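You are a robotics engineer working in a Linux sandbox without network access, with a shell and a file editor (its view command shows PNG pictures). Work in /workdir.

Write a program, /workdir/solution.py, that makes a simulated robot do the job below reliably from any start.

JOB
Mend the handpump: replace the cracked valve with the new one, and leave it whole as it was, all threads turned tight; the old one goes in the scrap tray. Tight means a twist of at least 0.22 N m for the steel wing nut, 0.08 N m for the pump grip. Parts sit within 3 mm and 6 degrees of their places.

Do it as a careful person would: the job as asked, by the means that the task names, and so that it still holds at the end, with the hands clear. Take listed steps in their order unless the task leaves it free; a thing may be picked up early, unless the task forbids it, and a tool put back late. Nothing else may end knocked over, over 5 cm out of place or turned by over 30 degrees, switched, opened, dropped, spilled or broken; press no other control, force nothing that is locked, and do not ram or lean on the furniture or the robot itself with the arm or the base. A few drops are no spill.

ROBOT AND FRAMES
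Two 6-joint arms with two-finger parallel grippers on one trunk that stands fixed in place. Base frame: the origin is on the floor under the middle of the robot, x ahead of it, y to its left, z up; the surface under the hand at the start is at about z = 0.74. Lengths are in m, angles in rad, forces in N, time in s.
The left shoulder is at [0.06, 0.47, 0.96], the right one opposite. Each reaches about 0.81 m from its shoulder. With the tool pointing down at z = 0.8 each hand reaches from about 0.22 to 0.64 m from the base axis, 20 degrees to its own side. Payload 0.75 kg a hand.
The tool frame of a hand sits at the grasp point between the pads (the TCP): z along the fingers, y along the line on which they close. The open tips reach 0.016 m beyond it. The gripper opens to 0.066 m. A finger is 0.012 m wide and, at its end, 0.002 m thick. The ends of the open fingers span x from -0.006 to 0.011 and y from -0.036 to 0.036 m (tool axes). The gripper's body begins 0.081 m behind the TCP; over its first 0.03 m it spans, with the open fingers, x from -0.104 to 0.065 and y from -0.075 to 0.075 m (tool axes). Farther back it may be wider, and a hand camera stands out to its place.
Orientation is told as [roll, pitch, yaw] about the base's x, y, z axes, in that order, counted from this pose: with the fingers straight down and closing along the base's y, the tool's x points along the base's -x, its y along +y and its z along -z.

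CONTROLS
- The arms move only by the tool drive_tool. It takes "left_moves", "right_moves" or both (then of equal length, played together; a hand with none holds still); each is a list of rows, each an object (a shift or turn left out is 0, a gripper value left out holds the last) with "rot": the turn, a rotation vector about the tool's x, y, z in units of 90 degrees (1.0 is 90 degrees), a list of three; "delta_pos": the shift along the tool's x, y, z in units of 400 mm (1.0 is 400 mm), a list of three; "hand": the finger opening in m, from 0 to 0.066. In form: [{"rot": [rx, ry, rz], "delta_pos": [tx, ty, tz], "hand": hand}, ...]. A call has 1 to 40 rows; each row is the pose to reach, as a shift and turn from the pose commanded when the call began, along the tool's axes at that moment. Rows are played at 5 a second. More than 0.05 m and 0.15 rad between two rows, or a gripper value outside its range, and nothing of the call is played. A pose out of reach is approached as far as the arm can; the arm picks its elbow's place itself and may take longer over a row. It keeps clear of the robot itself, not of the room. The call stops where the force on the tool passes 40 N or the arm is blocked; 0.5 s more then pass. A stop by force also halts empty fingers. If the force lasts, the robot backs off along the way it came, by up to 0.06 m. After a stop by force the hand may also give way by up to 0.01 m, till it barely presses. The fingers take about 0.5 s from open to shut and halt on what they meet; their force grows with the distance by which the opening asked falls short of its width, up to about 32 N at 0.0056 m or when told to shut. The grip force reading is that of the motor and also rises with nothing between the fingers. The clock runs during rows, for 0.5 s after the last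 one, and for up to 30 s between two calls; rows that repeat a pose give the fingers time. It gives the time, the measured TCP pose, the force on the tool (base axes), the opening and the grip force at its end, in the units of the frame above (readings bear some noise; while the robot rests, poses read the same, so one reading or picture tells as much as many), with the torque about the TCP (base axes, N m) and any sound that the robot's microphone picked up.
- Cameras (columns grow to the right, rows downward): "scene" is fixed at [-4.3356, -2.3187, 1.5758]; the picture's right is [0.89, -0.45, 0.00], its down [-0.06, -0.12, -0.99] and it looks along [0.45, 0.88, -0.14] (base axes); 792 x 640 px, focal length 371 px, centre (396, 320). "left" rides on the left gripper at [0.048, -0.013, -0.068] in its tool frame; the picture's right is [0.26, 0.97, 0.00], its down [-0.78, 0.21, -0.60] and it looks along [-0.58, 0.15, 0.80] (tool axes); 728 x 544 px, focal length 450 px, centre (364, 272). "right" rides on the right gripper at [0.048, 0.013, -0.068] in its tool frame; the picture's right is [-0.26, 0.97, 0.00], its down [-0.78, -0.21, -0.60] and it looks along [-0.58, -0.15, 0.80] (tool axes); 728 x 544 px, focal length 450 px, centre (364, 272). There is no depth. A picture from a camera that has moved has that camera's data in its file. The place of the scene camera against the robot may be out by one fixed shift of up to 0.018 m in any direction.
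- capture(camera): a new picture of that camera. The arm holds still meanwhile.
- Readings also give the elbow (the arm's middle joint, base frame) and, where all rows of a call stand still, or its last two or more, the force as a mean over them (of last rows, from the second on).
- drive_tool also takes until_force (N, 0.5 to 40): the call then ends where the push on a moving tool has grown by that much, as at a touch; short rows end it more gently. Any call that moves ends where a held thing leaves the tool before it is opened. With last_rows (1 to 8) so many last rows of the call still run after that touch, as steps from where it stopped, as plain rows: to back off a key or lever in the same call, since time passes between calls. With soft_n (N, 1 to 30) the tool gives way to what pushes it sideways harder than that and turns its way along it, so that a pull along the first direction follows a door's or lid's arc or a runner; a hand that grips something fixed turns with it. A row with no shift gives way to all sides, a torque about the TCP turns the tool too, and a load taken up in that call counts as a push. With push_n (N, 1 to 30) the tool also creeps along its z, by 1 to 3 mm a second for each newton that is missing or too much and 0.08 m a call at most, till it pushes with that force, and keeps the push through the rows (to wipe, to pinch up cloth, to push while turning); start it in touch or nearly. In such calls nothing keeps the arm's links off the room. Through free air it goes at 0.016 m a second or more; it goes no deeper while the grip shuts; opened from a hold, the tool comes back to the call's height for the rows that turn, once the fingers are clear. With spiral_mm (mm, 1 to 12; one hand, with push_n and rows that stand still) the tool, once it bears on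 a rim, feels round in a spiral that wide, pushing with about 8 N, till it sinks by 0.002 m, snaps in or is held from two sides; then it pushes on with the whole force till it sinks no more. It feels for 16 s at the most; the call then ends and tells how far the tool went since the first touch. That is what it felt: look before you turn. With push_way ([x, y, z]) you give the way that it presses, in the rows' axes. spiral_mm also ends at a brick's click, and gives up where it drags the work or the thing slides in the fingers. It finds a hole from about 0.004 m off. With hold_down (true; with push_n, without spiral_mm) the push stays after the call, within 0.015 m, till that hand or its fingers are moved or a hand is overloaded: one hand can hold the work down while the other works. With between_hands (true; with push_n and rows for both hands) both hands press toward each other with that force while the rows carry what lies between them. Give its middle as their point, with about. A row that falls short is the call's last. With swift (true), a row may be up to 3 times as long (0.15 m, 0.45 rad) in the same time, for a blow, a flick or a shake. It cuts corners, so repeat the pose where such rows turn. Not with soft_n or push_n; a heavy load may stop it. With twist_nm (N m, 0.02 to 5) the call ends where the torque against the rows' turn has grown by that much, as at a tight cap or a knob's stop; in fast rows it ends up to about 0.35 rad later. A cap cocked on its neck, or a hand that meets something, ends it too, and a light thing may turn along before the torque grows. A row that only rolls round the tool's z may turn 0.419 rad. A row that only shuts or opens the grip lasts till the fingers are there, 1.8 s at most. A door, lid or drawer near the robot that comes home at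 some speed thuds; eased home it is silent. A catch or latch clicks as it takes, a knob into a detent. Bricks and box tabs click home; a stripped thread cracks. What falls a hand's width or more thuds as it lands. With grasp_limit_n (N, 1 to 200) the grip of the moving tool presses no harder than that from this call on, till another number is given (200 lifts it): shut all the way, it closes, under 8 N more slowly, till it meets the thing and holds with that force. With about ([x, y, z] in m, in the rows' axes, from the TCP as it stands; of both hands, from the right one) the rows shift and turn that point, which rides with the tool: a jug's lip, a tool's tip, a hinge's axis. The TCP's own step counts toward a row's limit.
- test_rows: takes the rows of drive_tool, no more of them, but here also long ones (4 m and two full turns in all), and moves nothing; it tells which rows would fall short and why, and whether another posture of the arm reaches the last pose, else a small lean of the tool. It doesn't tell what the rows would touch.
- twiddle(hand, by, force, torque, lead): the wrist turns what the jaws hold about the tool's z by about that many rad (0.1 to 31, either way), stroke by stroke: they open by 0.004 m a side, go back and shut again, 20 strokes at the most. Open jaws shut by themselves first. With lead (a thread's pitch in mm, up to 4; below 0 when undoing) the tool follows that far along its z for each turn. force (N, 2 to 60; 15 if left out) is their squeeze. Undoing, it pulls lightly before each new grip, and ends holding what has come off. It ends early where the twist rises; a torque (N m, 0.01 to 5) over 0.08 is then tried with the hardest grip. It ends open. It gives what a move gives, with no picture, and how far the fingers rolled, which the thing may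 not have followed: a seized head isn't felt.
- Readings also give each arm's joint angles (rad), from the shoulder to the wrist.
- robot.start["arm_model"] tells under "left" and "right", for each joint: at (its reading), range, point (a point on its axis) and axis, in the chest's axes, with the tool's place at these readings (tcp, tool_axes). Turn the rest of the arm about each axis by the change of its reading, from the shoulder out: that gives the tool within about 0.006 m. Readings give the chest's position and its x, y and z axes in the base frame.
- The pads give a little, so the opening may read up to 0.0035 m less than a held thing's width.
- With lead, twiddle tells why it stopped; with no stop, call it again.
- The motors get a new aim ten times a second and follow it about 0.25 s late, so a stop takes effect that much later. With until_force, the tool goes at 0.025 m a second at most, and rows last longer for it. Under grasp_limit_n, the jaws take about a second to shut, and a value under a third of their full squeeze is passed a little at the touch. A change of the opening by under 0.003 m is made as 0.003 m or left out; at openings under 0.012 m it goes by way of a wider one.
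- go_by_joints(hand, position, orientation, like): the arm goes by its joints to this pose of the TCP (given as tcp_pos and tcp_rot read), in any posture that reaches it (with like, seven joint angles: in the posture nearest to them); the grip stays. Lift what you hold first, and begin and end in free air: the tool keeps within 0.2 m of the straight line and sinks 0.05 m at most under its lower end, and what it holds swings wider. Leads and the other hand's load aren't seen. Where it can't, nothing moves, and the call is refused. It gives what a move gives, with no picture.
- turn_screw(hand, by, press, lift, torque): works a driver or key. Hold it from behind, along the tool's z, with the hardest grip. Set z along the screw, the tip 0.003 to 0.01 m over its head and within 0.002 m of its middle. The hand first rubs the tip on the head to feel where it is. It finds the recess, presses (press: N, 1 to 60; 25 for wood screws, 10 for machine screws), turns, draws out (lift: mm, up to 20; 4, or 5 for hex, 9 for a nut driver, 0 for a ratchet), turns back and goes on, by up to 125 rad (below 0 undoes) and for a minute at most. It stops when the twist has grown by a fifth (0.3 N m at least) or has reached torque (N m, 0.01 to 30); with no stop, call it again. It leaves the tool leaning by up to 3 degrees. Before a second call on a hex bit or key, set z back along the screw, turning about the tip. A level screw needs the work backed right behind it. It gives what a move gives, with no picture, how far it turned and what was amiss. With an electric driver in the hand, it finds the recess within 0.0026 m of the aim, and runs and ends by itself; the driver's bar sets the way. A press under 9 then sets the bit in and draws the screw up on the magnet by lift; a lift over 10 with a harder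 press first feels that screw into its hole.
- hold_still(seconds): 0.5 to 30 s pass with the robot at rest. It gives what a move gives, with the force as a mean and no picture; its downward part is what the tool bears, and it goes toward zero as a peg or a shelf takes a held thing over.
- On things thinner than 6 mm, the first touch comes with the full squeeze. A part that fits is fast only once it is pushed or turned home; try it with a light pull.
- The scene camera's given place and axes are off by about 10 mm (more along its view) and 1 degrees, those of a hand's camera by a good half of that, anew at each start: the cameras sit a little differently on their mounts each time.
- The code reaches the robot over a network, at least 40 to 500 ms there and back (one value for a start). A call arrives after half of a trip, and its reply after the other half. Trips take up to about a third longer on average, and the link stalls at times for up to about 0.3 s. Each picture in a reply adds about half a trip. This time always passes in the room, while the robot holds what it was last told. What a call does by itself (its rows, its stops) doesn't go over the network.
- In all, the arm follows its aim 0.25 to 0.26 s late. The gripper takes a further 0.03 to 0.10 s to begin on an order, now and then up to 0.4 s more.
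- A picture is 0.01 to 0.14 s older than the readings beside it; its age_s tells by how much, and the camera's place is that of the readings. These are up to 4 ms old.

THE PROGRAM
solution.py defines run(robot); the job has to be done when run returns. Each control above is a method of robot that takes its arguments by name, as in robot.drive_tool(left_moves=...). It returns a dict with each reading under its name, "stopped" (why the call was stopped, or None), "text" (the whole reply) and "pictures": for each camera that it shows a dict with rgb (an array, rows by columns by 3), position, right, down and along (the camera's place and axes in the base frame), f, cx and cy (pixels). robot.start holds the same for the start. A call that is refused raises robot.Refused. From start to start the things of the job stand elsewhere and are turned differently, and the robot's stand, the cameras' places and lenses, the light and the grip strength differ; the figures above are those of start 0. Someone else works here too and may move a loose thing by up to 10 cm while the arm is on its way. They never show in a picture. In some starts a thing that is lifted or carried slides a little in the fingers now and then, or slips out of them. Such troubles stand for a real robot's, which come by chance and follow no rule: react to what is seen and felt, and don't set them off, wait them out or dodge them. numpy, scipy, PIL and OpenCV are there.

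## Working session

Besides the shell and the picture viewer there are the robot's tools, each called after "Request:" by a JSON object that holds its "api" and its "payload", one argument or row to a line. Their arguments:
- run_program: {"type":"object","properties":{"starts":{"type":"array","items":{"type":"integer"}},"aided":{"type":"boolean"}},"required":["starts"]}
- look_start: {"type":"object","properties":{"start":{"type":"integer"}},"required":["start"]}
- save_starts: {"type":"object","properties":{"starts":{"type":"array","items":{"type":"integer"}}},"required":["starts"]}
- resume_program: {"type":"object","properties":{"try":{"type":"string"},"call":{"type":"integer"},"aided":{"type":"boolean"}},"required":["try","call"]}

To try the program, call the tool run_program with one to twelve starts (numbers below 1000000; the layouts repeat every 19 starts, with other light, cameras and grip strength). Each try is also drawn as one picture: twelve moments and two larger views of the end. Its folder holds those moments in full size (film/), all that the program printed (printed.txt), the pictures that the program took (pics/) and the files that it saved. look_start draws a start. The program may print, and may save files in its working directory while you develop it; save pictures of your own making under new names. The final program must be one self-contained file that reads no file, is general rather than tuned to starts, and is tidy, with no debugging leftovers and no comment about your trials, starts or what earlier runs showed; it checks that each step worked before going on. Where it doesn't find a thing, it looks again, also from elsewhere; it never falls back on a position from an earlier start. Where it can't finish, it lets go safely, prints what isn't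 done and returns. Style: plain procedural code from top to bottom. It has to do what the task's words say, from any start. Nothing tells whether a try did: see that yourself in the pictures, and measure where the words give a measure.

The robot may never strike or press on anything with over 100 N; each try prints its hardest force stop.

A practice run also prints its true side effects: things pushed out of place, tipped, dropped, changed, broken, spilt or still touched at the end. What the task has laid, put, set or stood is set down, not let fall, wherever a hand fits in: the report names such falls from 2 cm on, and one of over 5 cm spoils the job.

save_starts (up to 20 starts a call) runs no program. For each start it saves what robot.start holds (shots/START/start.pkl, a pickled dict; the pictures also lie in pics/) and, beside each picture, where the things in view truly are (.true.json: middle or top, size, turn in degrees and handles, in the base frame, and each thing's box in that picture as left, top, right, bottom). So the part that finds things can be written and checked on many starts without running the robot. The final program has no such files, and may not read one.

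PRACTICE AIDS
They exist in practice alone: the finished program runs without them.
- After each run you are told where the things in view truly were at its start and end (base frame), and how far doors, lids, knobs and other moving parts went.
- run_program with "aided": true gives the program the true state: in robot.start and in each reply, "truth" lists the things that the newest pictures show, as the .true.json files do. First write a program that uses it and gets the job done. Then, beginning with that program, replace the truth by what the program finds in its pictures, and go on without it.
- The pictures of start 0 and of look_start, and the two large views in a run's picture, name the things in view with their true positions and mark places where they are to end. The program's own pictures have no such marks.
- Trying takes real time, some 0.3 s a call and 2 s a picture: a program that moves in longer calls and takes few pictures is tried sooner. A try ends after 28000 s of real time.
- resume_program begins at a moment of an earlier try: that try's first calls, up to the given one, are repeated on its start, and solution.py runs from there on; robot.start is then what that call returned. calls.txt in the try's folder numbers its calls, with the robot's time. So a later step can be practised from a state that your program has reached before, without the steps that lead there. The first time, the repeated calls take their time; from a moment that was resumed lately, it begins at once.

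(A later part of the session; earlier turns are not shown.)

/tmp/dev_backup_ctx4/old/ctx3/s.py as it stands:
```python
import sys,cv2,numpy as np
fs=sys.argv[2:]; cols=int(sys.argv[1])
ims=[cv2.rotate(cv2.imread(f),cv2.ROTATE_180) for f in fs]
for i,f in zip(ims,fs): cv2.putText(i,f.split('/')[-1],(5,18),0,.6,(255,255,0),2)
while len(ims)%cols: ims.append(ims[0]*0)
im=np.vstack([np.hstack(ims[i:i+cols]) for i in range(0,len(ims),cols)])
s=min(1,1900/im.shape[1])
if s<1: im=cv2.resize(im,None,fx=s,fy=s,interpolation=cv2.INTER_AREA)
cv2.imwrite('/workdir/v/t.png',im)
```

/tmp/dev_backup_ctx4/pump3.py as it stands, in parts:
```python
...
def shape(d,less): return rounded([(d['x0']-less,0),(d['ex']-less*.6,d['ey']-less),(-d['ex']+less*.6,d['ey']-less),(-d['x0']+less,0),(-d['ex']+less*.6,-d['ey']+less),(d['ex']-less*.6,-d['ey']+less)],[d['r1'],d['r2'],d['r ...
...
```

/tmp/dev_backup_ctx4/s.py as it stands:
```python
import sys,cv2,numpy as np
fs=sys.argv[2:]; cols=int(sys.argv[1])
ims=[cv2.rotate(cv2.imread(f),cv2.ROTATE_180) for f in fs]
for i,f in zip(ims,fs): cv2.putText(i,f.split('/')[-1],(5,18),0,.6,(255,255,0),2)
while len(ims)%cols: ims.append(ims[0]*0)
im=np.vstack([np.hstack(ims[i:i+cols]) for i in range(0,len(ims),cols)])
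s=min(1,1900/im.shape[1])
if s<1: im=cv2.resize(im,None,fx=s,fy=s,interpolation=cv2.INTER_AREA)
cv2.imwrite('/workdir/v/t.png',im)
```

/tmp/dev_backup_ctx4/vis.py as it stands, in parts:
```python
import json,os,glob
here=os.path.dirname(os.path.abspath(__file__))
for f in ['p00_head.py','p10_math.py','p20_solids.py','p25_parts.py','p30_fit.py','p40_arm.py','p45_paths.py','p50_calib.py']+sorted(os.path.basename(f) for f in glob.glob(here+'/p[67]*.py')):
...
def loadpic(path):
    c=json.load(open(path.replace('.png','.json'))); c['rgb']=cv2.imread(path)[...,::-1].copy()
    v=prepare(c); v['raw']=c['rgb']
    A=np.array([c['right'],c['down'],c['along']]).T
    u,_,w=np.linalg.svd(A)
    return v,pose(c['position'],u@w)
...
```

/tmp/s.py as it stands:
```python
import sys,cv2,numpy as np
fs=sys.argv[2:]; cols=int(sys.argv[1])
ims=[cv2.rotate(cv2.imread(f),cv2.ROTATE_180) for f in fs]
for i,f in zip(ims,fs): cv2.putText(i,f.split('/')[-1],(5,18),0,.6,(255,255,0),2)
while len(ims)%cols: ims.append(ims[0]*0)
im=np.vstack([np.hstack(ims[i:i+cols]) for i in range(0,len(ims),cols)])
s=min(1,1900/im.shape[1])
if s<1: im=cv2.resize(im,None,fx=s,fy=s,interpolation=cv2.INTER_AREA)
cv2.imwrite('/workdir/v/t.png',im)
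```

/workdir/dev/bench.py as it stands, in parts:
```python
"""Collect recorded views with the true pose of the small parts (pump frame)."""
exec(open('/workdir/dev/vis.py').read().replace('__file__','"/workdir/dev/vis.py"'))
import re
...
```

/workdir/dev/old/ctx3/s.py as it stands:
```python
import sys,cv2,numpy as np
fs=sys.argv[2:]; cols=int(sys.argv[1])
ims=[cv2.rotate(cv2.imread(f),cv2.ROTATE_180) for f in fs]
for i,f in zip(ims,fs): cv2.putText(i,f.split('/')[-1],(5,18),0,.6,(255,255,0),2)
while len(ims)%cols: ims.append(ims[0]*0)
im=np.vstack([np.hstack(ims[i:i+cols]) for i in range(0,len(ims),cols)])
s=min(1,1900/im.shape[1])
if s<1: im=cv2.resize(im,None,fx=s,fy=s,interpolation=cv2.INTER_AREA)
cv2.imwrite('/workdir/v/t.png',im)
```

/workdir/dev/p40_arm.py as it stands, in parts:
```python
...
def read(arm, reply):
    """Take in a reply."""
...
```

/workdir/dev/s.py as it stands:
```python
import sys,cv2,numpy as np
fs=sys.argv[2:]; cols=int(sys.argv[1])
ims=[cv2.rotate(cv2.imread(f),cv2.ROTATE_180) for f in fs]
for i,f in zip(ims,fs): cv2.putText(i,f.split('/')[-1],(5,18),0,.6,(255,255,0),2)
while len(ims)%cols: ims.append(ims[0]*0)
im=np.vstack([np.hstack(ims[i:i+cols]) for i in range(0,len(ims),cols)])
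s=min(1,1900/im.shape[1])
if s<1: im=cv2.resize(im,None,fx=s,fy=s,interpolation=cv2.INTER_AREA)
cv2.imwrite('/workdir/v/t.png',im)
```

View /workdir/v/key.png

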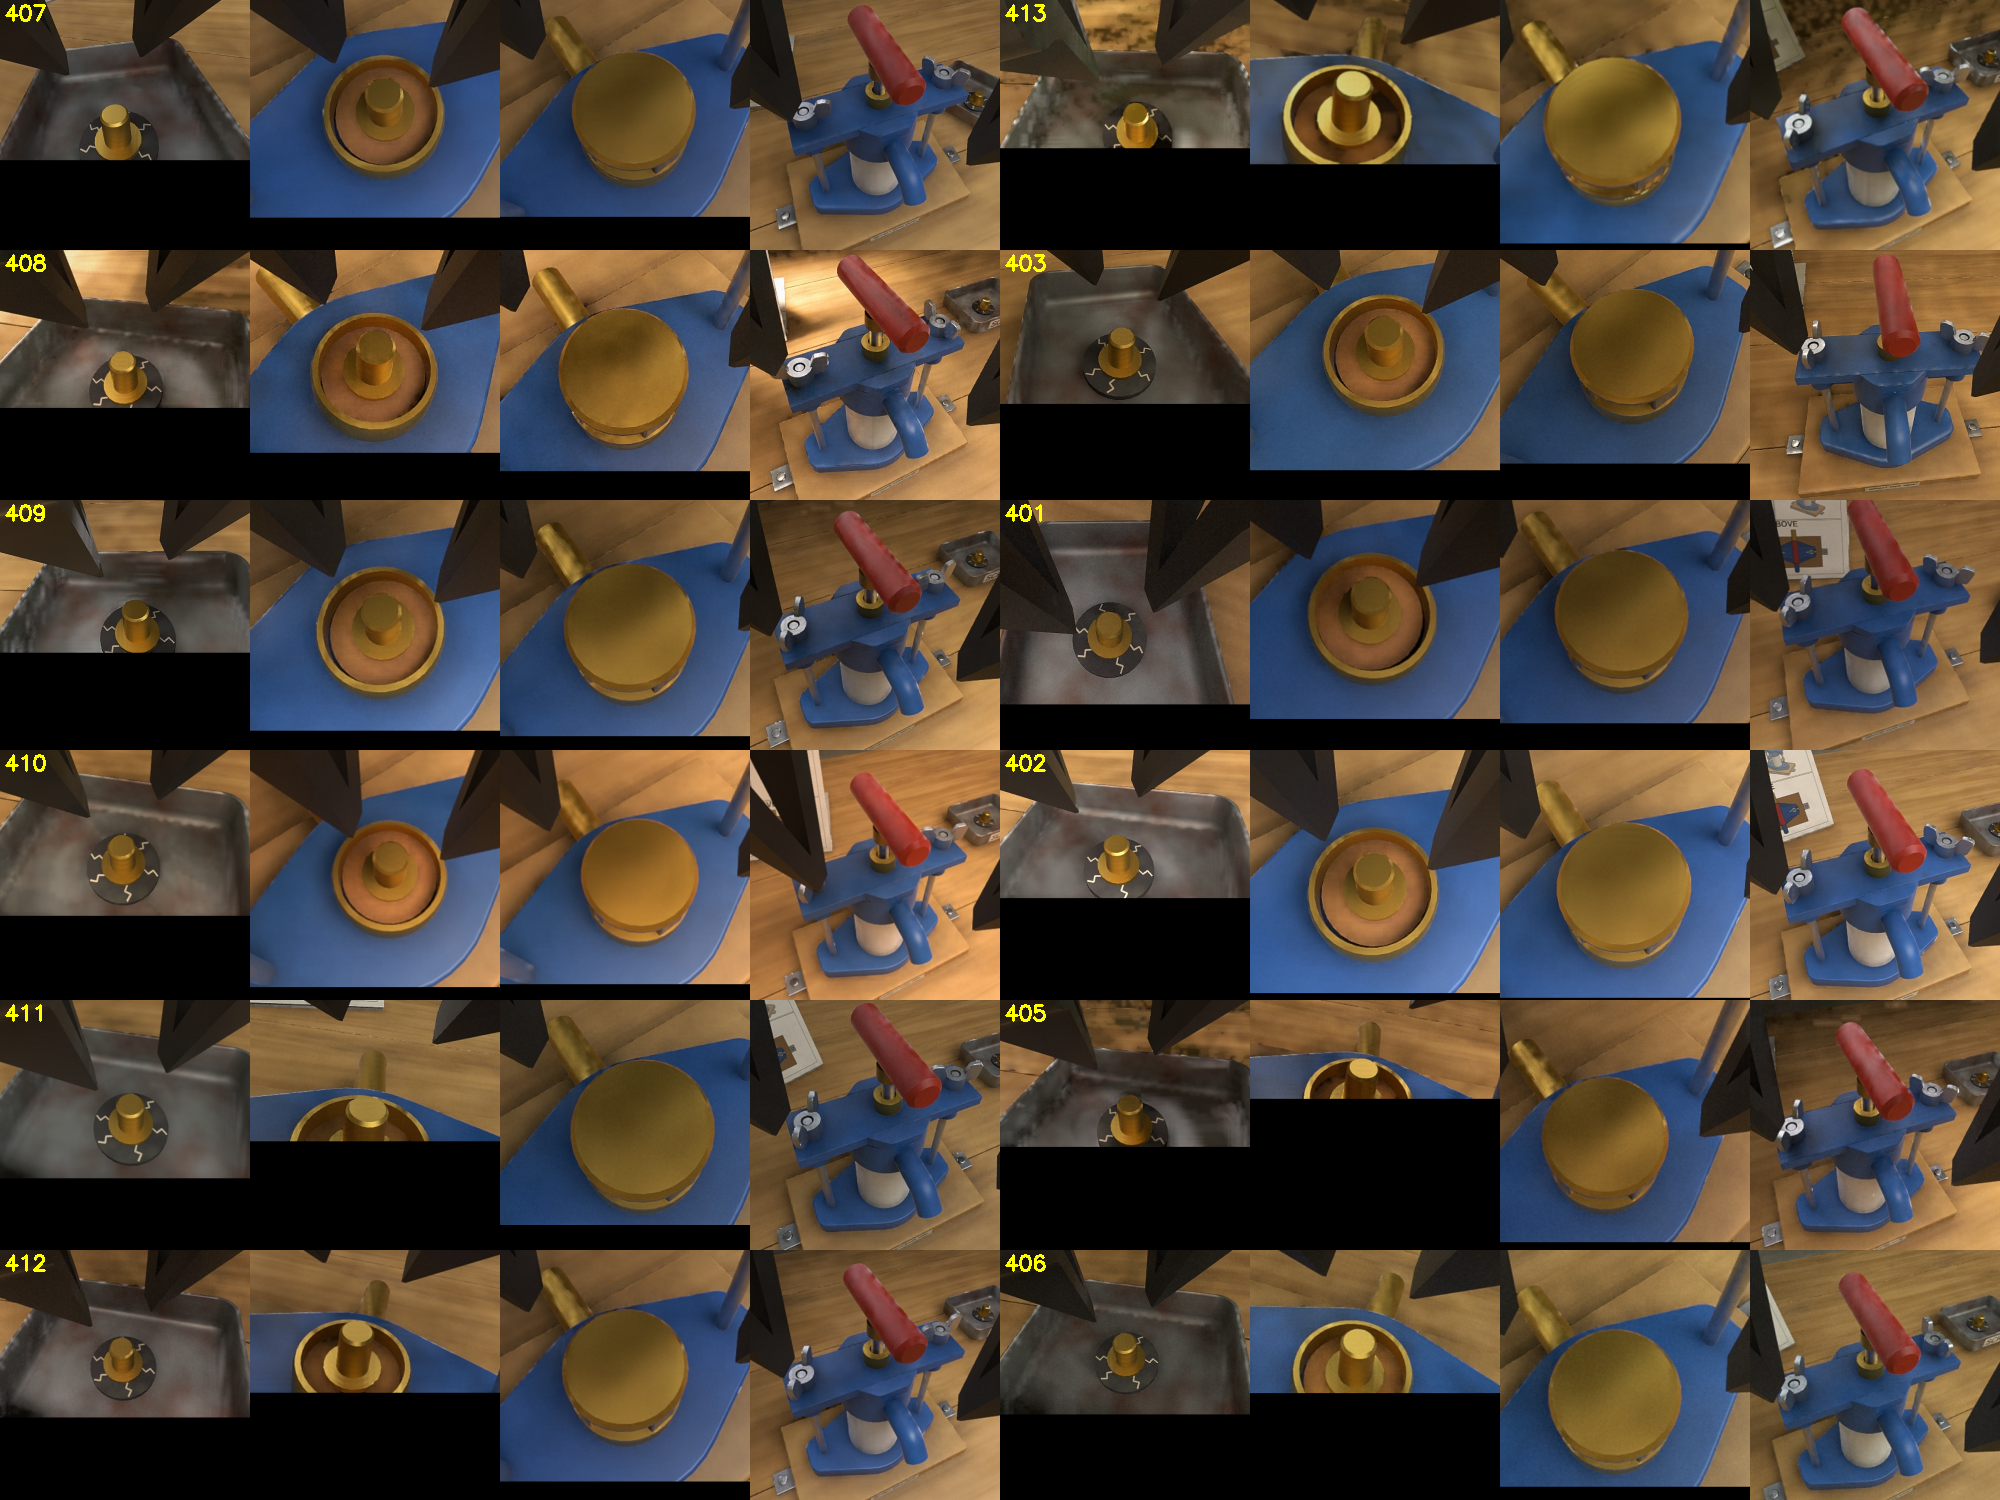

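```bash
cd /workdir; cat > /tmp/lst.py <<'EOF'
import json,glob,os,sys,numpy as np
for s in sys.argv[2:]:
    fs=sorted([f for f in glob.glob(f'runs/{sys.argv[1]}_start{s}/pics/*.png') if 'scene' not in f],key=lambda f:int(os.path.basename(f).split('_')[0]))
    print('==',s)
    out=[]
    for f in fs[22:]:
        c=json.load(open(f.replace('.png','.json'))); p=c['position']
        out.append(f"{os.path.basename(f)[:5]}({p[0]:.2f},{p[1]:.2f},{p[2]:.2f})")
    print(' '.join(out))
EOF
python /tmp/lst.py 056 411 401 410 405
```

```text
== 411
058_r(0.28,-0.07,1.00) 062_l(0.44,0.18,1.02) 083_l(0.50,0.11,1.03) 089_l(0.45,0.15,1.05) 096_l(0.29,0.20,0.87) 102_l(0.29,0.20,0.87) 104_l(0.42,0.05,1.01) 123_l(0.48,0.00,1.03) 129_l(0.41,0.01,1.02) 136_l(0.31,0.32,0.84) 141_l(0.31,0.32,0.84) 143_l(0.35,0.17,1.07) 150_l(0.47,0.19,0.84) 152_l(0.47,0.19,0.97) 156_l(0.47,0.42,0.97) 158_l(0.47,0.42,0.79) 166_l(0.34,0.34,1.04) 168_l(0.45,0.12,0.93) 174_l(0.27,0.13,0.88) 180_l(0.27,0.13,0.88) 182_l(0.45,0.13,0.92) 189_l(0.29,0.03,0.88) 194_l(0.29,0.03,0.87) 197_r(0.29,-0.05,0.86) 204_r(0.57,-0.22,0.89) 209_r(0.57,-0.22,0.87) 213_l(0.36,-0.06,0.85) 220_l(0.28,0.01,0.96) 222_l(0.37,-0.08,0.84) 228_l(0.40,0.11,0.85) 239_l(0.40,0.11,0.86) 242_l(0.27,0.13,0.89) 249_l(0.45,0.13,0.91) 254_l(0.45,0.12,0.93) 256_l(0.34,0.34,1.04) 263_l(0.46,0.42,0.80) 265_l(0.46,0.42,0.97) 268_l(0.47,0.19,0.97) 272_r(0.26,0.05,1.01) 274_r(0.43,-0.12,1.01) 288_l(0.36,0.17,1.08) 290_l(0.29,0.20,0.87) 296_l(0.44,0.17,1.02) 301_l(0.44,0.17,1.00) 304_l(0.44,0.17,1.04) 306_l(0.44,0.17,1.03) 321_l(0.44,0.18,1.02) 325_l(0.53,0.19,1.02) 327_l(0.31,0.32,0.85) 333_l(0.41,0.03,0.99) 339_l(0.41,0.03,0.97) 342_l(0.41,0.03,1.01) 344_l(0.41,0.01,1.00) 358_l(0.41,0.03,1.00) 363_l(0.47,0.08,1.02) 365_l(0.44,0.18,1.02) 369_l(0.46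,0.21,1.02) 398_l(0.48,0.12,1.02) 402_l(0.41,0.01,1.00) 407_l(0.41,0.06,1.01) 417_l(0.46,0.08,1.02) 422_l(0.45,-0.02,1.01) 424_l(0.44,0.18,1.02) 429_l(0.44,0.18,1.02) 486_l(0.53,0.19,1.01) 518_l(0.45,0.19,1.02) 520_l(0.41,0.01,1.00) 526_l(0.45,-0.02,1.00) 528_l(0.35,0.17,1.07)
== 401
058_r(0.27,-0.07,1.00) 062_l(0.44,0.27,1.02) 083_l(0.49,0.21,1.02) 088_l(0.44,0.24,1.04) 095_l(0.30,0.30,0.87) 100_l(0.29,0.30,0.87) 103_l(0.44,0.16,1.01) 121_l(0.49,0.08,1.03) 126_l(0.44,0.12,1.04) 133_l(0.28,0.22,0.87) 138_l(0.27,0.22,0.87) 140_l(0.35,0.24,1.07) 147_l(0.45,0.28,0.83) 149_l(0.45,0.28,0.96) 153_l(0.46,0.51,0.96) 155_l(0.45,0.51,0.78) 163_l(0.35,0.41,1.03) 165_l(0.45,0.22,0.93) 171_l(0.28,0.36,0.88) 177_l(0.29,0.36,0.88) 179_l(0.45,0.22,0.91) 186_l(0.29,0.03,0.87) 191_l(0.29,0.03,0.87) 195_r(0.30,0.05,0.88) 201_r(0.46,-0.11,0.91) 206_r(0.45,-0.11,0.88) 210_l(0.27,0.13,0.88) 217_l(0.21,0.16,1.00) 219_l(0.33,0.16,0.88) 225_l(0.45,0.23,0.89) 232_l(0.46,0.23,0.91) 234_l(0.28,0.36,0.88) 240_l(0.45,0.23,0.90) 249_l(0.45,0.22,0.89) 259_l(0.46,0.23,0.92) 261_l(0.34,0.41,1.04) 267_l(0.45,0.51,0.79) 270_l(0.45,0.51,0.96) 273_l(0.46,0.28,0.96) 276_r(0.32,0.04,1.01) 278_r(0.39,-0.01,1.00) 291_l(0.35,0.25,1.07) 293_l(0.30,0.30,0.87) 300_l(0.44,0.27,1.01) 303_l(0.44,0.27,1.00) 306_l(0.44,0.27,1.04) 308_l(0.44,0.27,1.02) 323_l(0.45,0.28,1.01) 327_l(0.52,0.29,1.02) 329_l(0.28,0.23,0.87) 336_l(0.45,0.15,1.01) 342_l(0.45,0.15,1.00) 345_l(0.45,0.16,1.04) 347_l(0.44,0.16,1.02) 362_l(0.45,0.17,1.02) 366_l(0.53,0.16,1.02) 368_l(0.44,0.27,1.02) 372_l(0.46,0.30,1.02) 404_l(0.47,0.21,1.01) 409_l(0.44,0.16,1.01) 413_l(0.46,0.18,1.02) 419_l(0.45,0.10,1.01) 421_l(0.44,0.27,1.02) 426_l(0.44,0.28,1.02) 445_l(0.53,0.29,1.02) 485_l(0.45,0.28,1.02) 487_l(0.44,0.15,1.02) 494_l(0.45,0.10,1.01) 497_l(0.35,0.25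,1.07)
== 410
059_r(0.27,-0.06,1.01) 063_l(0.44,0.18,1.02) 084_l(0.50,0.12,1.02) 089_l(0.45,0.15,1.04) 091_l(0.45,0.14,1.04) 098_l(0.29,0.20,0.87) 103_l(0.29,0.21,0.87) 106_l(0.42,0.03,1.00) 124_l(0.47,-0.00,1.02) 130_l(0.41,0.01,1.00) 137_l(0.30,0.20,0.84) 142_l(0.32,0.20,0.84) 144_l(0.37,0.16,1.05) 151_l(0.47,0.19,0.84) 153_l(0.47,0.19,0.97) 157_l(0.47,0.42,0.97) 159_l(0.47,0.42,0.79) 167_l(0.35,0.34,1.02) 169_l(0.45,0.13,0.93) 175_l(0.28,0.27,0.88) 181_l(0.29,0.26,0.88) 183_l(0.45,0.13,0.92) 190_l(0.28,0.04,0.88) 195_l(0.28,0.04,0.88) 199_r(0.27,-0.05,0.87) 205_r(0.57,-0.23,0.90) 210_r(0.58,-0.23,0.87) 214_l(0.34,0.08,0.88) 216_l(0.33,0.07,0.88) 218_l(0.29,0.04,0.88) 224_l(0.45,0.13,0.89) 235_l(0.45,0.13,0.91) 237_l(0.29,0.27,0.89) 244_l(0.45,0.13,0.90) 253_l(0.45,0.13,0.93) 255_l(0.35,0.34,1.02) 262_l(0.47,0.42,0.80) 264_l(0.46,0.42,0.97) 267_l(0.47,0.19,0.97) 271_r(0.27,0.06,1.02) 273_r(0.43,-0.12,1.02) 287_l(0.37,0.16,1.05) 289_l(0.29,0.20,0.87) 291_l(0.23,0.22,0.99) 293_l(0.29,0.20,0.87) 299_l(0.45,0.18,1.02) 307_l(0.45,0.17,1.00) 310_l(0.45,0.17,1.05) 312_l(0.44,0.18,1.02) 327_l(0.45,0.18,1.02) 331_l(0.53,0.19,1.02) 333_l(0.30,0.20,0.84) 339_l(0.41,0.03,0.98) 347_l(0.41,0.03,0.96) 350_l(0.41,0.03,1.00) 352_l(0.42,0.03,1.01) 366_l(0.41,0.04,1.00) 371_l(0.48,0.09,1.01) 373_l(0.44,0.18,1.02) 377_l(0.47,0.21,1.01) 403_l(0.48,0.12,1.02) 407_l(0.41,0.03,0.99) 412_l(0.42,0.07,1.00) 425_l(0.47,0.09,1.02) 427_l(0.45,0.18,1.02) 432_l(0.44,0.18,1.02) 484_l(0.53,0.19,1.02) 516_l(0.45,0.19,1.02) 518_l(0.41,0.03,1.00) 523_l(0.45,-0.01,1.01) 526_l(0.37,0.16,1.05)
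== 405
060_r(0.28,-0.07,1.00) 064_l(0.45,0.23,1.02) 085_l(0.50,0.16,1.02) 090_l(0.45,0.20,1.04) 097_l(0.30,0.26,0.87) 102_l(0.30,0.26,0.87) 105_l(0.43,0.08,1.01) 123_l(0.48,0.04,1.02) 129_l(0.43,0.07,1.03) 136_l(0.24,0.19,0.86) 141_l(0.24,0.19,0.86) 143_l(0.36,0.21,1.06) 150_l(0.46,0.23,0.83) 152_l(0.46,0.23,0.96) 156_l(0.46,0.46,0.96) 158_l(0.47,0.46,0.79) 166_l(0.35,0.38,1.03) 168_l(0.46,0.18,0.93) 174_l(0.26,0.32,0.88) 180_l(0.26,0.32,0.88) 182_l(0.46,0.18,0.92) 189_l(0.29,0.03,0.88) 194_l(0.29,0.04,0.87) 198_r(0.27,-0.06,0.86) 201_l(0.24,0.08,0.99) 205_r(0.29,-0.10,0.85) 211_r(0.56,-0.18,0.88) 216_r(0.56,-0.17,0.85) 220_l(0.48,0.02,0.83) 226_l(0.41,0.15,0.85) 235_l(0.41,0.16,0.87) 238_l(0.26,0.32,0.89) 244_l(0.46,0.18,0.90) 254_l(0.46,0.18,0.92) 256_l(0.35,0.38,1.03) 263_l(0.46,0.46,0.80) 265_l(0.46,0.46,0.96) 268_l(0.46,0.23,0.96) 272_r(0.30,0.04,1.00) 274_r(0.45,-0.07,1.00) 290_l(0.36,0.21,1.06) 292_l(0.30,0.26,0.87) 298_l(0.45,0.22,1.01) 305_l(0.45,0.22,1.00) 308_l(0.45,0.23,1.04) 310_l(0.44,0.23,1.02) 324_l(0.45,0.24,1.02) 329_l(0.53,0.24,1.02) 331_l(0.24,0.19,0.86) 337_l(0.44,0.12,1.00) 344_l(0.44,0.12,0.98) 348_l(0.44,0.13,1.03) 350_l(0.43,0.08,1.01) 364_l(0.44,0.12,1.01) 368_l(0.52,0.11,1.02) 371_l(0.45,0.22,1.02) 375_l(0.47,0.25,1.02) 404_l(0.47,0.17,1.01) 408_l(0.43,0.08,1.01) 412_l(0.46,0.13,1.02) 419_l(0.44,0.05,1.01) 421_l(0.44,0.23,1.02) 425_l(0.45,0.23,1.02) 452_l(0.53,0.24,1.02) 487_l(0.45,0.24,1.01) 490_l(0.43,0.08,1.01) 496_l(0.44,0.06,1.01) 499_l(0.36,0.21,1.06)
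```

```bash
cd /workdir/runs; python /workdir/dev/s.py 3 056_start411/pics/213_left.png 056_start411/pics/220_left.png 056_start411/pics/222_left.png 056_start401/pics/210_left.png 056_start401/pics/217_left.png 056_start401/pics/219_left.png 056_start410/pics/289_left.png 056_start410/pics/291_left.png 056_start410/pics/293_left.png 056_start405/pics/198_right.png 056_start405/pics/201_left.png 056_start405/pics/205_right.png; python -c "
import cv2; im=cv2.imread('/workdir/v/t.png'); print(im.shape); cv2.imwrite('/workdir/v/t.png',cv2.resize(im,None,fx=1500/im.shape[1],fy=1500/im.shape[1],interpolation=cv2.INTER_AREA))"
```

```text
(1893, 1900, 3)
```

View /workdir/v/t.png

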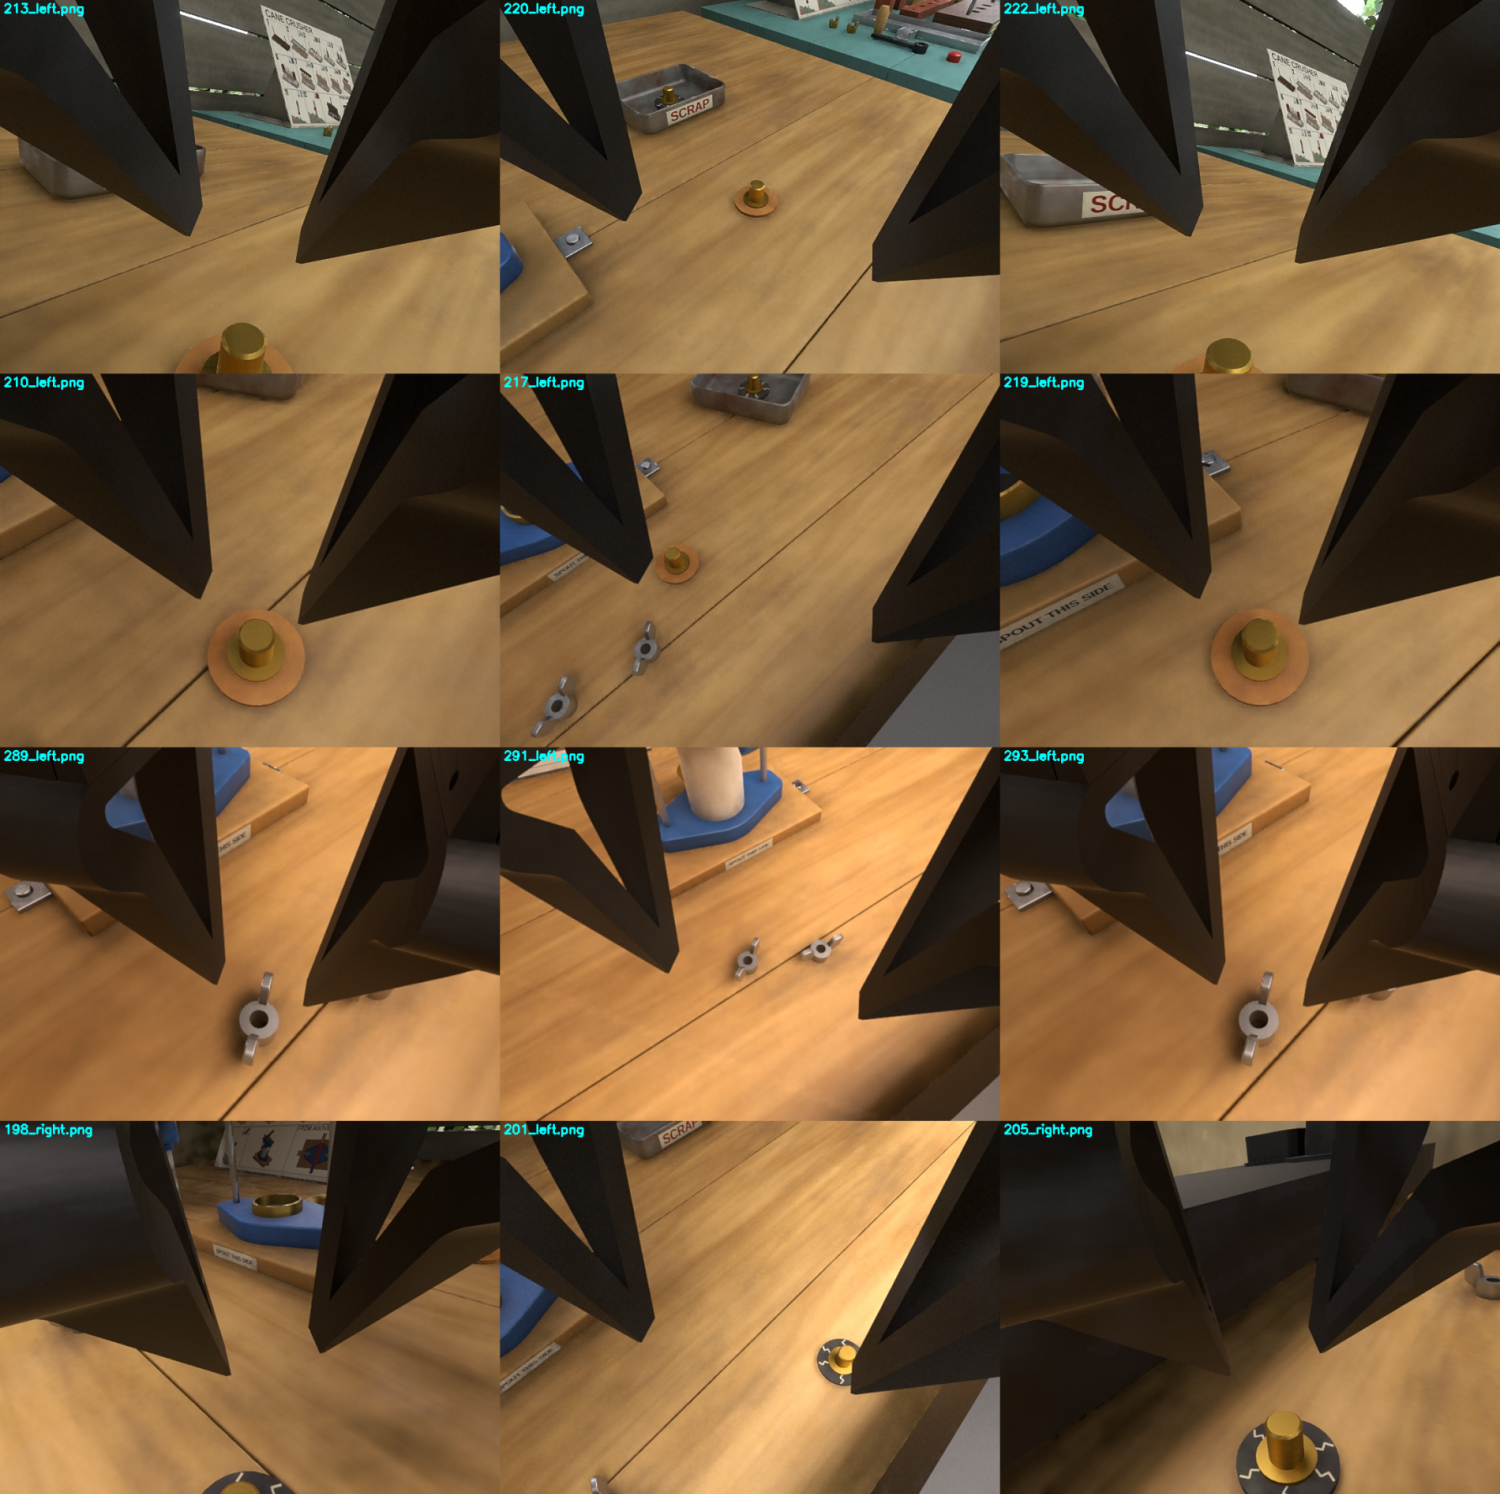

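```bash
cd /workdir; sed -n 1,192p dev/p30_fit.py | grep -v "#dev"; sed -n 1,30p dev/p20_solids.py
```

```text
# ---------------------------------------------------------------- fitting shapes to a picture

def prepare(picture):
    """A picture with the layers that the edge search works on."""
    rgb = np.asarray(picture["rgb"], np.float32)
    soft = cv2.GaussianBlur(rgb, (0, 0), 1.0)
    total = soft.sum(2) + 24
    tint = np.dstack([(soft[..., 2] - soft[..., 0]) / total,
                      (soft[..., 1] - (soft[..., 0] + soft[..., 2]) / 2) / total, np.log(total)])
    return dict(rgb=cv2.GaussianBlur(rgb, (0, 0), 0.6), tint=tint, f=float(picture["f"]),
                centre=np.array([picture["cx"], picture["cy"]], float) - 0.5,
                size=np.array(rgb.shape[1::-1]))


def project(view, camera, points):
    local = apply(inverse(camera), points)
    return view["centre"] + view["f"] * local[..., :2] / np.maximum(local[..., 2:], 1e-4)


def rays_through(view, camera, pixels):
    pixels = np.asarray(pixels, float).reshape(-1, 2)
    return unit(np.c_[(pixels - view["centre"]) / view["f"], np.ones(len(pixels))]) @ camera[:3, :3].T


def stuff_along(solids, eye, rays):
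    """The stuff that each ray meets first, with its distance and its solid."""
    depth, index = cast(solids, eye, rays)
    return np.array([solid["stuff"] for solid in solids] + [STUFFS.index("room")])[index], depth, index


def visible_edges(view, solids, camera, spacing):
    """Edge points in view that part two stuffs, or two faces of one, with the stuff on either side."""
    eye = camera[:3, 3]
    shown = [solid for solid in solids if solid["edges"]]
    found = [outline_points(solid, eye, spacing * max(np.linalg.norm(solid["frame"][:3, 3] - eye), 0.05) / view["f"])
             for solid in shown]
    points, tangents = np.vstack([f[0] for f in found]), np.vstack([f[1] for f in found])
    creased = np.repeat([solid["edges"] == CREASES for solid in shown], [len(f[0]) for f in found])
    pixels = project(view, camera, points)
    normals = unit(project(view, camera, points + 1e-4 * tangents) - pixels)[:, ::-1] * [1, -1]
    keep = ((pixels > 4) & (pixels < view["size"] - 5)).all(1) & ((points - eye) @ camera[:3, 2] > 0.02)
    keep[keep] = cast(solids, eye, unit(points[keep] - eye))[0] > np.linalg.norm(points[keep] - eye, axis=1) - 0.0008
    points, pixels, normals, creased = points[keep], pixels[keep], normals[keep], creased[keep]
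    rays = rays_through(view, camera, np.vstack([pixels + step * normals for step in (-2.5, -0.6, 0.6, 2.5)]))
    stuffs, depth, index = stuff_along(solids, eye, rays)
    stuffs, faces = stuffs.reshape(4, -1), facing(solids, index, eye + np.minimum(depth, 9)[:, None] * rays).reshape(4, -1, 3)
    alike = (faces[1:] * faces[:-1]).sum(2)
    creased &= (alike[0] > 0.7) & (alike[1] < 0.5) & (alike[2] > 0.7)
    keep = (stuffs[0] == stuffs[1]) & (stuffs[2] == stuffs[3]) & ((stuffs[1] != stuffs[2]) | creased)
    chrome = stuffs[1:3] == STUFFS.index("chrome")
    mirroring = chrome & (faces[1:3, :, 2] < 0.3)  # upright chrome takes on the colour of what lies round it
    keep &= ~mirroring.any(0) | (chrome & ~mirroring).any(0)
    return points[keep], pixels[keep], normals[keep], stuffs[1, keep], stuffs[2, keep]


def profiles(layer, pixels, normals, steps):
    """A layer's values across each edge point, averaged a little along the edge."""
    total = 0
    for aside in (-1.5, 0.0, 1.5):
        spots = (pixels + aside * normals[:, ::-1] * [1, -1])[:, None] + steps[None, :, None] * normals[:, None]
        total = total + cv2.remap(layer, spots.astype(np.float32), None, cv2.INTER_LINEAR,
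                                  borderMode=cv2.BORDER_REPLICATE)
    return total / 3


def search_edges(view, pixels, normals, before, after, reach):
    """How far along its normal each edge lies in the picture, and how clear it is (0 to 1)."""
    steps = np.arange(-reach - 2, reach + 2.1, 1.0)
    tint = profiles(view["tint"], pixels, normals, steps)
    change = tint[:, 4:] - tint[:, :-4]
    wanted = TINT_TABLE[after] - TINT_TABLE[before]
    size = np.linalg.norm(wanted, axis=1, keepdims=True)
    by_tint = (change[..., :2] * unit(wanted)[:, None]).sum(2) / np.maximum(0.6 * size, 0.05)
    by_light = np.abs(change[..., 2]) / 0.35
    score = np.where(size > CLEAR_TINT, by_tint, 0.6 * by_light + 0.5 * np.clip(by_tint, -1, 1) * (size > 0.04))
    darker = 1.0 * (before == STUFFS.index("black")) - (after == STUFFS.index("black"))
    score = np.where(darker[:, None] != 0, darker[:, None] * change[..., 2] / 0.6, score)
    peak = np.ones(score.shape, bool)
    peak[:, 1:-1] = (score[:, 1:-1] >= score[:, :-2]) & (score[:, 1:-1] >= score[:, 2:])
    rank = np.minimum(score, 1.0) * peak * (1 - 0.5 * np.abs(steps[2:-2]) / (reach + 1))
    best = rank.argmax(1)
    offset, clear = steps[2:-2][best], np.clip(score[np.arange(len(best)), best], 0, 1)
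    fine = np.arange(-3.0, 3.1, 0.5)
    colour = profiles(view["rgb"], pixels + offset[:, None] * normals, normals, fine)
    slope = ((colour[:, 2:] - colour[:, :-2]) ** 2).sum(2) ** 2 + 1e-6
    offset = offset + (slope * fine[1:-1]).sum(1) / slope.sum(1)
    return offset, np.where(clear > 0.25, clear, 0.0)


def fit(view, solids, camera, pivot, spread, reaches=(10, 5, 3), behind=(), spacing=5.0):
    """Move the solids till their edges lie on the picture's.

    The solids and the camera are given in one frame. The solids may turn round the pivot and
    shift, by about `spread` (three turns, three shifts); those in `behind` stay where they are.
    Returns the motion, the share of edge points that match, their number and the covariance.
    """
    pivot = np.asarray(pivot, float)
    prior = 1 / np.asarray(spread, float) ** 2
    state, share, count, information = np.zeros(6), 0.0, 0, np.diag(prior)
    fixed = moved(behind, np.eye(4), edges=HIDES)
    for reach in reaches:
        motion = about(pivot, state[:3], state[3:])
        points, pixels, normals, before, after = visible_edges(
            view, moved(solids, motion) + fixed, camera, spacing * (1.6 if reach > 6 else 1.0))
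        if len(points) < 8:
            return motion, 0.0, 0, np.diag(1 / prior)
        offset, clear = search_edges(view, pixels, normals, before, after, reach)
        goal = (pixels * normals).sum(1) + offset
        points = apply(inverse(motion), points)
        for width in np.maximum(reach * np.array([1.0, 0.7, 0.5, 0.35, 0.25, 0.2]), 0.7):
            now = apply(about(pivot, state[:3], state[3:]), points)
            local = apply(inverse(camera), now)
            miss = goal - (project(view, camera, now) * normals).sum(1)
            rate = view["f"] / local[:, 2:] * np.c_[normals, -(normals * local[:, :2]).sum(1) / local[:, 2]]
            rate = rate @ camera[:3, :3].T
            jacobian = np.c_[np.cross(now - pivot - state[3:], rate), rate]
            weight = clear / (1 + (miss / width) ** 2) ** 2 / max(width, 1.5) ** 2
            information = (jacobian.T * weight) @ jacobian + np.diag(prior)
            state = state + np.linalg.solve(information, jacobian.T @ (weight * miss) - prior * state)
        good = (clear > 0) & (np.abs(miss) < 1.5)
        plain = np.linalg.norm(TINT_TABLE[after] - TINT_TABLE[before], axis=1) > CLEAR_TINT
        share, count = np.average(good, weights=np.where(plain, 1.0, 0.5)), int(good.sum())
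    return about(pivot, state[:3], state[3:]), share, count, np.linalg.inv(information)


def stuff_map(view, solids, camera, cell):
    """The stuff that the solids show in each square cell of the picture."""
    columns, rows = view["size"] // cell
    grid = np.dstack(np.meshgrid(np.arange(columns), np.arange(rows)))
    rays = rays_through(view, camera, (grid + 0.5) * cell - 0.5)
    return stuff_along(solids, camera[:3, 3], rays)[0].reshape(rows, columns)


def edge_maps(view, usable):
    """For eight directions, how clear an edge across that direction lies near each pixel."""
    light = cv2.GaussianBlur(np.log(view["rgb"] + 12), (0, 0), 0.9)
    dx, dy = cv2.Sobel(light, cv2.CV_32F, 1, 0) / 8, cv2.Sobel(light, cv2.CV_32F, 0, 1) / 8
    xx, xy, yy = (dx * dx).sum(2), (dx * dy).sum(2), (dy * dy).sum(2)
    strength = np.clip((np.sqrt(np.hypot(xx - yy, 2 * xy)) - 0.012) / 0.03, 0, 1) * usable
    way = np.arctan2(2 * xy, xx - yy) / 2
    maps = np.array([cv2.dilate((strength * np.clip(1.5 - 2.6 * np.abs(wrap(way - k * np.pi / 8, np.pi)), 0, 1))
                                .astype(np.float32), np.ones((4, 4), np.uint8)) for k in range(8)])
    return maps - 0.4 * maps.mean(0)


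def way_of(normals):
    return np.round(np.arctan2(normals[:, 1], normals[:, 0]) * 8 / np.pi).astype(int) % 8


def likely_places(view, solids, camera, rests, middle, radius, usable):
    """Poses near the middle, level shifts of the given rests, at which the picture shows the solids' edges."""
    maps, found = edge_maps(view, usable), []
    distance = np.linalg.norm(camera[:3, 3] - [*middle[:2], rests[0][2, 3]])
    patch = min(0.2 * distance, 2 * radius)
    fine = np.linspace(-patch / 2, patch / 2, 2 + int(patch * view["f"] / distance / 3.5))
    shifts = np.c_[np.dstack(np.meshgrid(fine, fine)).reshape(-1, 2), np.zeros(len(fine) ** 2)]
    coarse = patch * np.arange(-np.ceil(radius / patch - 0.5), np.ceil(radius / patch - 0.5) + 1)
    for centre in np.dstack(np.meshgrid(middle[0] + coarse, middle[1] + coarse)).reshape(-1, 2):
        pixel = project(view, camera, [*centre, rests[0][2, 3]])
        if np.linalg.norm(centre - middle[:2]) > radius + patch / 2 or (pixel < 0).any() or (pixel > view["size"]).any():
            continue
        for rest in rests:
            at = pose([*centre, 0]) @ rest
            points, _, normals, _, _ = visible_edges(view, moved(solids, at) + BENCH, camera, 5.0)
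            if len(points) < 20:
                continue
            some = np.linspace(0, len(points) - 1, min(len(points), 70)).astype(int)
            pixels = np.clip(project(view, camera, points[some] + shifts[:, None]) + 1, 0, view["size"] - 1).astype(int)
            scores = maps[way_of(normals[some]), pixels[..., 1], pixels[..., 0]].mean(1)
            found.append((scores.max(), pose(shifts[scores.argmax()]) @ at))
    places = []
    for score, at in sorted(found, key=lambda item: -item[0]):
        if score > 0.2 and all(apart(at, other)[0] > 0.008 or apart(at, other)[1] > 0.5 for _, other in places):
            places.append((score, at))
    return [at for _, at in places[:4]]


def tint_miss(view, solids, camera, behind):
    """How far the colours in the picture are from those of the solids, at the worst."""
    pixels = project(view, camera, skin(solids, 0.004))
    pixels = pixels[((pixels > 0) & (pixels < view["size"] - 1)).all(1)]
    stuffs, _, index = stuff_along(solids + behind, camera[:3, 3], rays_through(view, camera, pixels))
    tints = view["tint"][pixels[:, 1].astype(int), pixels[:, 0].astype(int), 0]
    misses = [0.0]
    for stuff in set(stuffs[index < len(solids)]):
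        here = (stuffs == stuff) & (index < len(solids))
        if here.mean() > 0.15:
            misses.append(abs(np.median(tints[here]) - TINT_TABLE[stuff, 0]))
    return max(misses)


# ---------------------------------------------------------------- shapes and how they look

TINTS = {  # (blue minus red, green excess), both as shares of the brightness
    "blue": (0.30, 0.0), "wood": (-0.27, 0.02), "board": (-0.27, 0.02), "steel": (0.0, 0.0), "chrome": (0.0, 0.0),
    "white": (-0.08, 0.0), "brass": (-0.36, 0.08), "red": (-0.45, -0.17),
    "leather": (-0.34, -0.03), "black": (-0.03, 0.0), "room": (-0.10, 0.02),
}
STUFFS = list(TINTS)
TINT_TABLE = np.array(list(TINTS.values()))
CLEAR_TINT = 0.14  # stuffs that differ by less are told apart by their brightness
HIDES, OUTLINE, CREASES = 0, 1, 2  # which of a solid's edges are looked for in pictures


def frustum(low, high, stuff, frame=None, edges=OUTLINE):
    """The convex solid between two level outlines (anticlockwise, corner for corner)."""
    low, high = np.array(low, float), np.array(high, float)
    low_next, high_next = np.roll(low, -1, axis=0), np.roll(high, -1, axis=0)
    out = unit(np.cross(low_next - low, high - low))
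    return dict(normals=np.vstack([out, UP, -UP]), offsets=np.r_[(out * low).sum(1), high[0, 2], -low[0, 2]],
                starts=np.vstack([low, high, low]), ends=np.vstack([low_next, high_next, high]),
                stuff=STUFFS.index(stuff), frame=np.eye(4) if frame is None else frame, edges=edges)


def prism(outline, low, high, stuff, frame=None, edges=OUTLINE):
    return frustum([(x, y, low) for x, y in outline], [(x, y, high) for x, y in outline], stuff, frame, edges)


def block(low, high, stuff, frame=None, edges=OUTLINE):
    outline = [(low[0], low[1]), (high[0], low[1]), (high[0], high[1]), (low[0], high[1])]
    return prism(outline, low[2], high[2], stuff, frame, edges)
```

```bash
cd /workdir; cat > /tmp/st.py <<'EOF'
import re,glob,collections,numpy as np
D=collections.defaultdict(list)
for f in glob.glob('runs/04[345]_start*/log.txt')+glob.glob('runs/055*/log.txt'):
    for l in open(f):
        m=re.match(r'refit (.+?) ([\d.]+) (\d+) ([\d.]+) \[\s*(\S+)\s+(\S+)\s+(\S+)\s*\]',l)
        if m and float(m[2])>=0.8 and int(m[3])>45:
            z=float(m[7].strip(']'))
            D[(m[1].replace('left ','').replace('right ',''),'bench' if z<10 else 'up')].append((float(m[4]),f.split('/')[1]))
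for k,v in sorted(D.items()):
    a=np.array([x for x,_ in v]); print(k,len(a),np.percentile(a,[50,90,99,100]).round(2),sorted(v)[-3:])
EOF
python /tmp/st.py
```

```text
('barrel', 'bench') 138 [0.1  0.14 0.16 0.17] [(0.16, '043_start18'), (0.16, '044_start110'), (0.17, '044_start110')]
('cage', 'bench') 47 [0.05 0.07 0.09 0.09] [(0.08, '044_start101'), (0.09, '044_start100'), (0.09, '044_start100')]
('cage', 'up') 50 [0.04 0.07 0.08 0.08] [(0.07, '045_start205'), (0.08, '044_start100'), (0.08, '044_start100')]
('cover', 'bench') 136 [0.11 0.13 0.17 0.18] [(0.16, '044_start110'), (0.18, '044_start101'), (0.18, '044_start101')]
('cover', 'up') 2 [0.18 0.18 0.18 0.18] [(0.18, '043_start13'), (0.18, '044_start109')]
('grip', 'bench') 138 [0.15 0.2  0.23 0.24] [(0.23, '044_start101'), (0.23, '044_start101'), (0.24, '044_start101')]
('new valve', 'bench') 65 [0.04 0.09 0.11 0.11] [(0.1, '044_start101'), (0.11, '043_start4'), (0.11, '044_start107')]
('new valve', 'up') 20 [0.04 0.08 0.11 0.11] [(0.08, '044_start107'), (0.09, '044_start105'), (0.11, '044_start107')]
('nut', 'bench') 123 [0.14 0.19 0.23 0.25] [(0.22, '044_start105'), (0.23, '044_start105'), (0.25, '043_start15')]
('nut', 'up') 750 [0.03 0.06 0.17 0.21] [(0.19, '044_start106'), (0.19, '055_start101'), (0.21, '043_start3')]
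('old valve', 'bench') 57 [0.05 0.07 0.09 0.1 ] [(0.09, '043_start7'), (0.09, '044_start110'), (0.1, '044_start103')]
('old valve', 'up') 33 [0.04 0.07 0.08 0.08] [(0.07, '043_start7'), (0.07, '044_start110'), (0.08, '045_start204')]
('tray', 'bench') 51 [0.09 0.14 0.16 0.16] [(0.15, '045_start205'), (0.15, '055_start102'), (0.16, '055_start304')]
```

```bash
cd /workdir; cat > /tmp/st.py <<'EOF'
import re,glob,collections,numpy as np
for f in sorted(glob.glob('runs/04[0-5]_start*/log.txt')+glob.glob('runs/055*/log.txt')):
    pic=None
    for l in open(f):
        if l.startswith('picture'): pic=l.split()[1]
        m=re.match(r'refit (.+?) ([\d.]+) (\d+) ([\d.]+) (\[.*?\]).*?moved (\[.*?\])',l)
        if m and float(m[2])>=0.55 and int(m[3])>45 and float(m[4])>=0.235:
            print(f.split('/')[1],pic,m[1],m[2],m[3],m[4],m[5],m[6])
EOF
python /tmp/st.py | head -70; sed -n 39,44p dev/p25_parts.py
cat > /tmp/t3.py <<'EOF'
exec(open('/workdir/dev/vis.py').read().replace('__file__','"/workdir/dev/vis.py"'))
for f,box in (('289',None),('293',None)):
    v,c=loadpic(f'/workdir/runs/056_start410/pics/{f}_left.png')
    # nut hub top at rotated-sheet position (258,1018-747)/500*728 -> unrotated
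    for name,(x,y) in dict(hub=(258-14,271),wing=(266,237),wood=(150,300),finger=(120,120)).items():
        u,w=int(728-x*728/500),int(544-y*728/500)
        print(f,name,np.median(v['tint'][w-3:w+4,u-3:u+4,0]).round(3))
EOF
python /tmp/t3.py
```

```text
043_start15 25 left nut 0.67 140 0.25 [-164.89   68.71   43.6 ] [ 0.26 -0.29 -0.35]
043_start15 25 left nut 0.66 133 0.25 [-166.59   70.93   46.53] [ 0.67 -1.7   1.35]
043_start15 60 left nut 0.97 189 0.25 [-165.36   70.98   -0.4 ] [ 0.06 -0.15 -0.4 ]
043_start16 26 left nut 0.71 131 0.24 [-165.54   66.53   42.37] [ 0.43 -0.28 -0.54]
043_start16 26 left nut 0.7 131 0.24 [-165.18   66.03   41.87] [-1.39  3.01 -1.56]
043_start16 26 left nut 0.7 129 0.24 [-166.13   67.28   43.26] [ 2.01 -3.31 -0.22]
043_start18 25 left nut 0.69 127 0.24 [-163.65   67.81   45.71] [ 0.66 -0.59 -0.6 ]
043_start18 25 left nut 0.66 116 0.24 [-163.24   67.24   45.05] [-1.27  2.88 -1.49]
043_start18 25 left nut 0.69 125 0.24 [-164.84   69.08   47.39] [ 1.78 -3.26  0.15]
043_start7 25 left nut 0.72 133 0.24 [-165.2    69.68   45.88] [0.02 0.31 0.06]
043_start7 25 left nut 0.71 131 0.24 [-164.35   69.19   45.12] [-2.56  2.69 -1.12]
043_start7 25 left nut 0.72 131 0.24 [-165.62   69.9    46.27] [ 3.03 -2.33 -0.24]
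044_start101 33 grip 0.84 218 0.24 [-0.18  0.29  0.02] [-0.25  0.41  0.07]
044_start105 25 left nut 0.63 67 0.24 [-185.28   67.79   45.66] [ 0.26 -0.35 -0.03]
044_start105 25 left nut 0.59 73 0.24 [-184.23   66.6    44.06] [-1.78  2.29 -1.27]
044_start105 25 left nut 0.62 68 0.25 [-186.96   68.77   48.03] [ 1.53 -2.99  0.79]
044_start110 29 left nut 0.66 142 0.24 [-164.04   69.97   45.45] [ 0.71 -0.35 -0.24]
044_start110 29 left nut 0.64 137 0.24 [-164.74   70.39   46.15] [ 3.95 -3.26 -0.68]
045_start202 73 old valve 0.56 52 0.29 [-21.06  31.79  46.78] [ 1.57 -0.82  0.61]
045_start202 74 old valve 0.6 62 0.27 [-25.86  30.1   54.26] [ 3.37  0.99 -1.09]
]
PLUNGER = [
    post(0, COVER_TOP, 0.2, 0.0046, "steel"),
    post(0, 0.192, 0.21, 0.0087, "brass"),
    drum((-0.0421, 0, 0.214), (0.0421, 0, 0.214), 0.0109, "red"),
]
289 hub -0.072
289 wing -0.07
289 wood -0.291
289 finger -0.208
293 hub -0.072
293 wing -0.069
293 wood -0.29
293 finger -0.206
```

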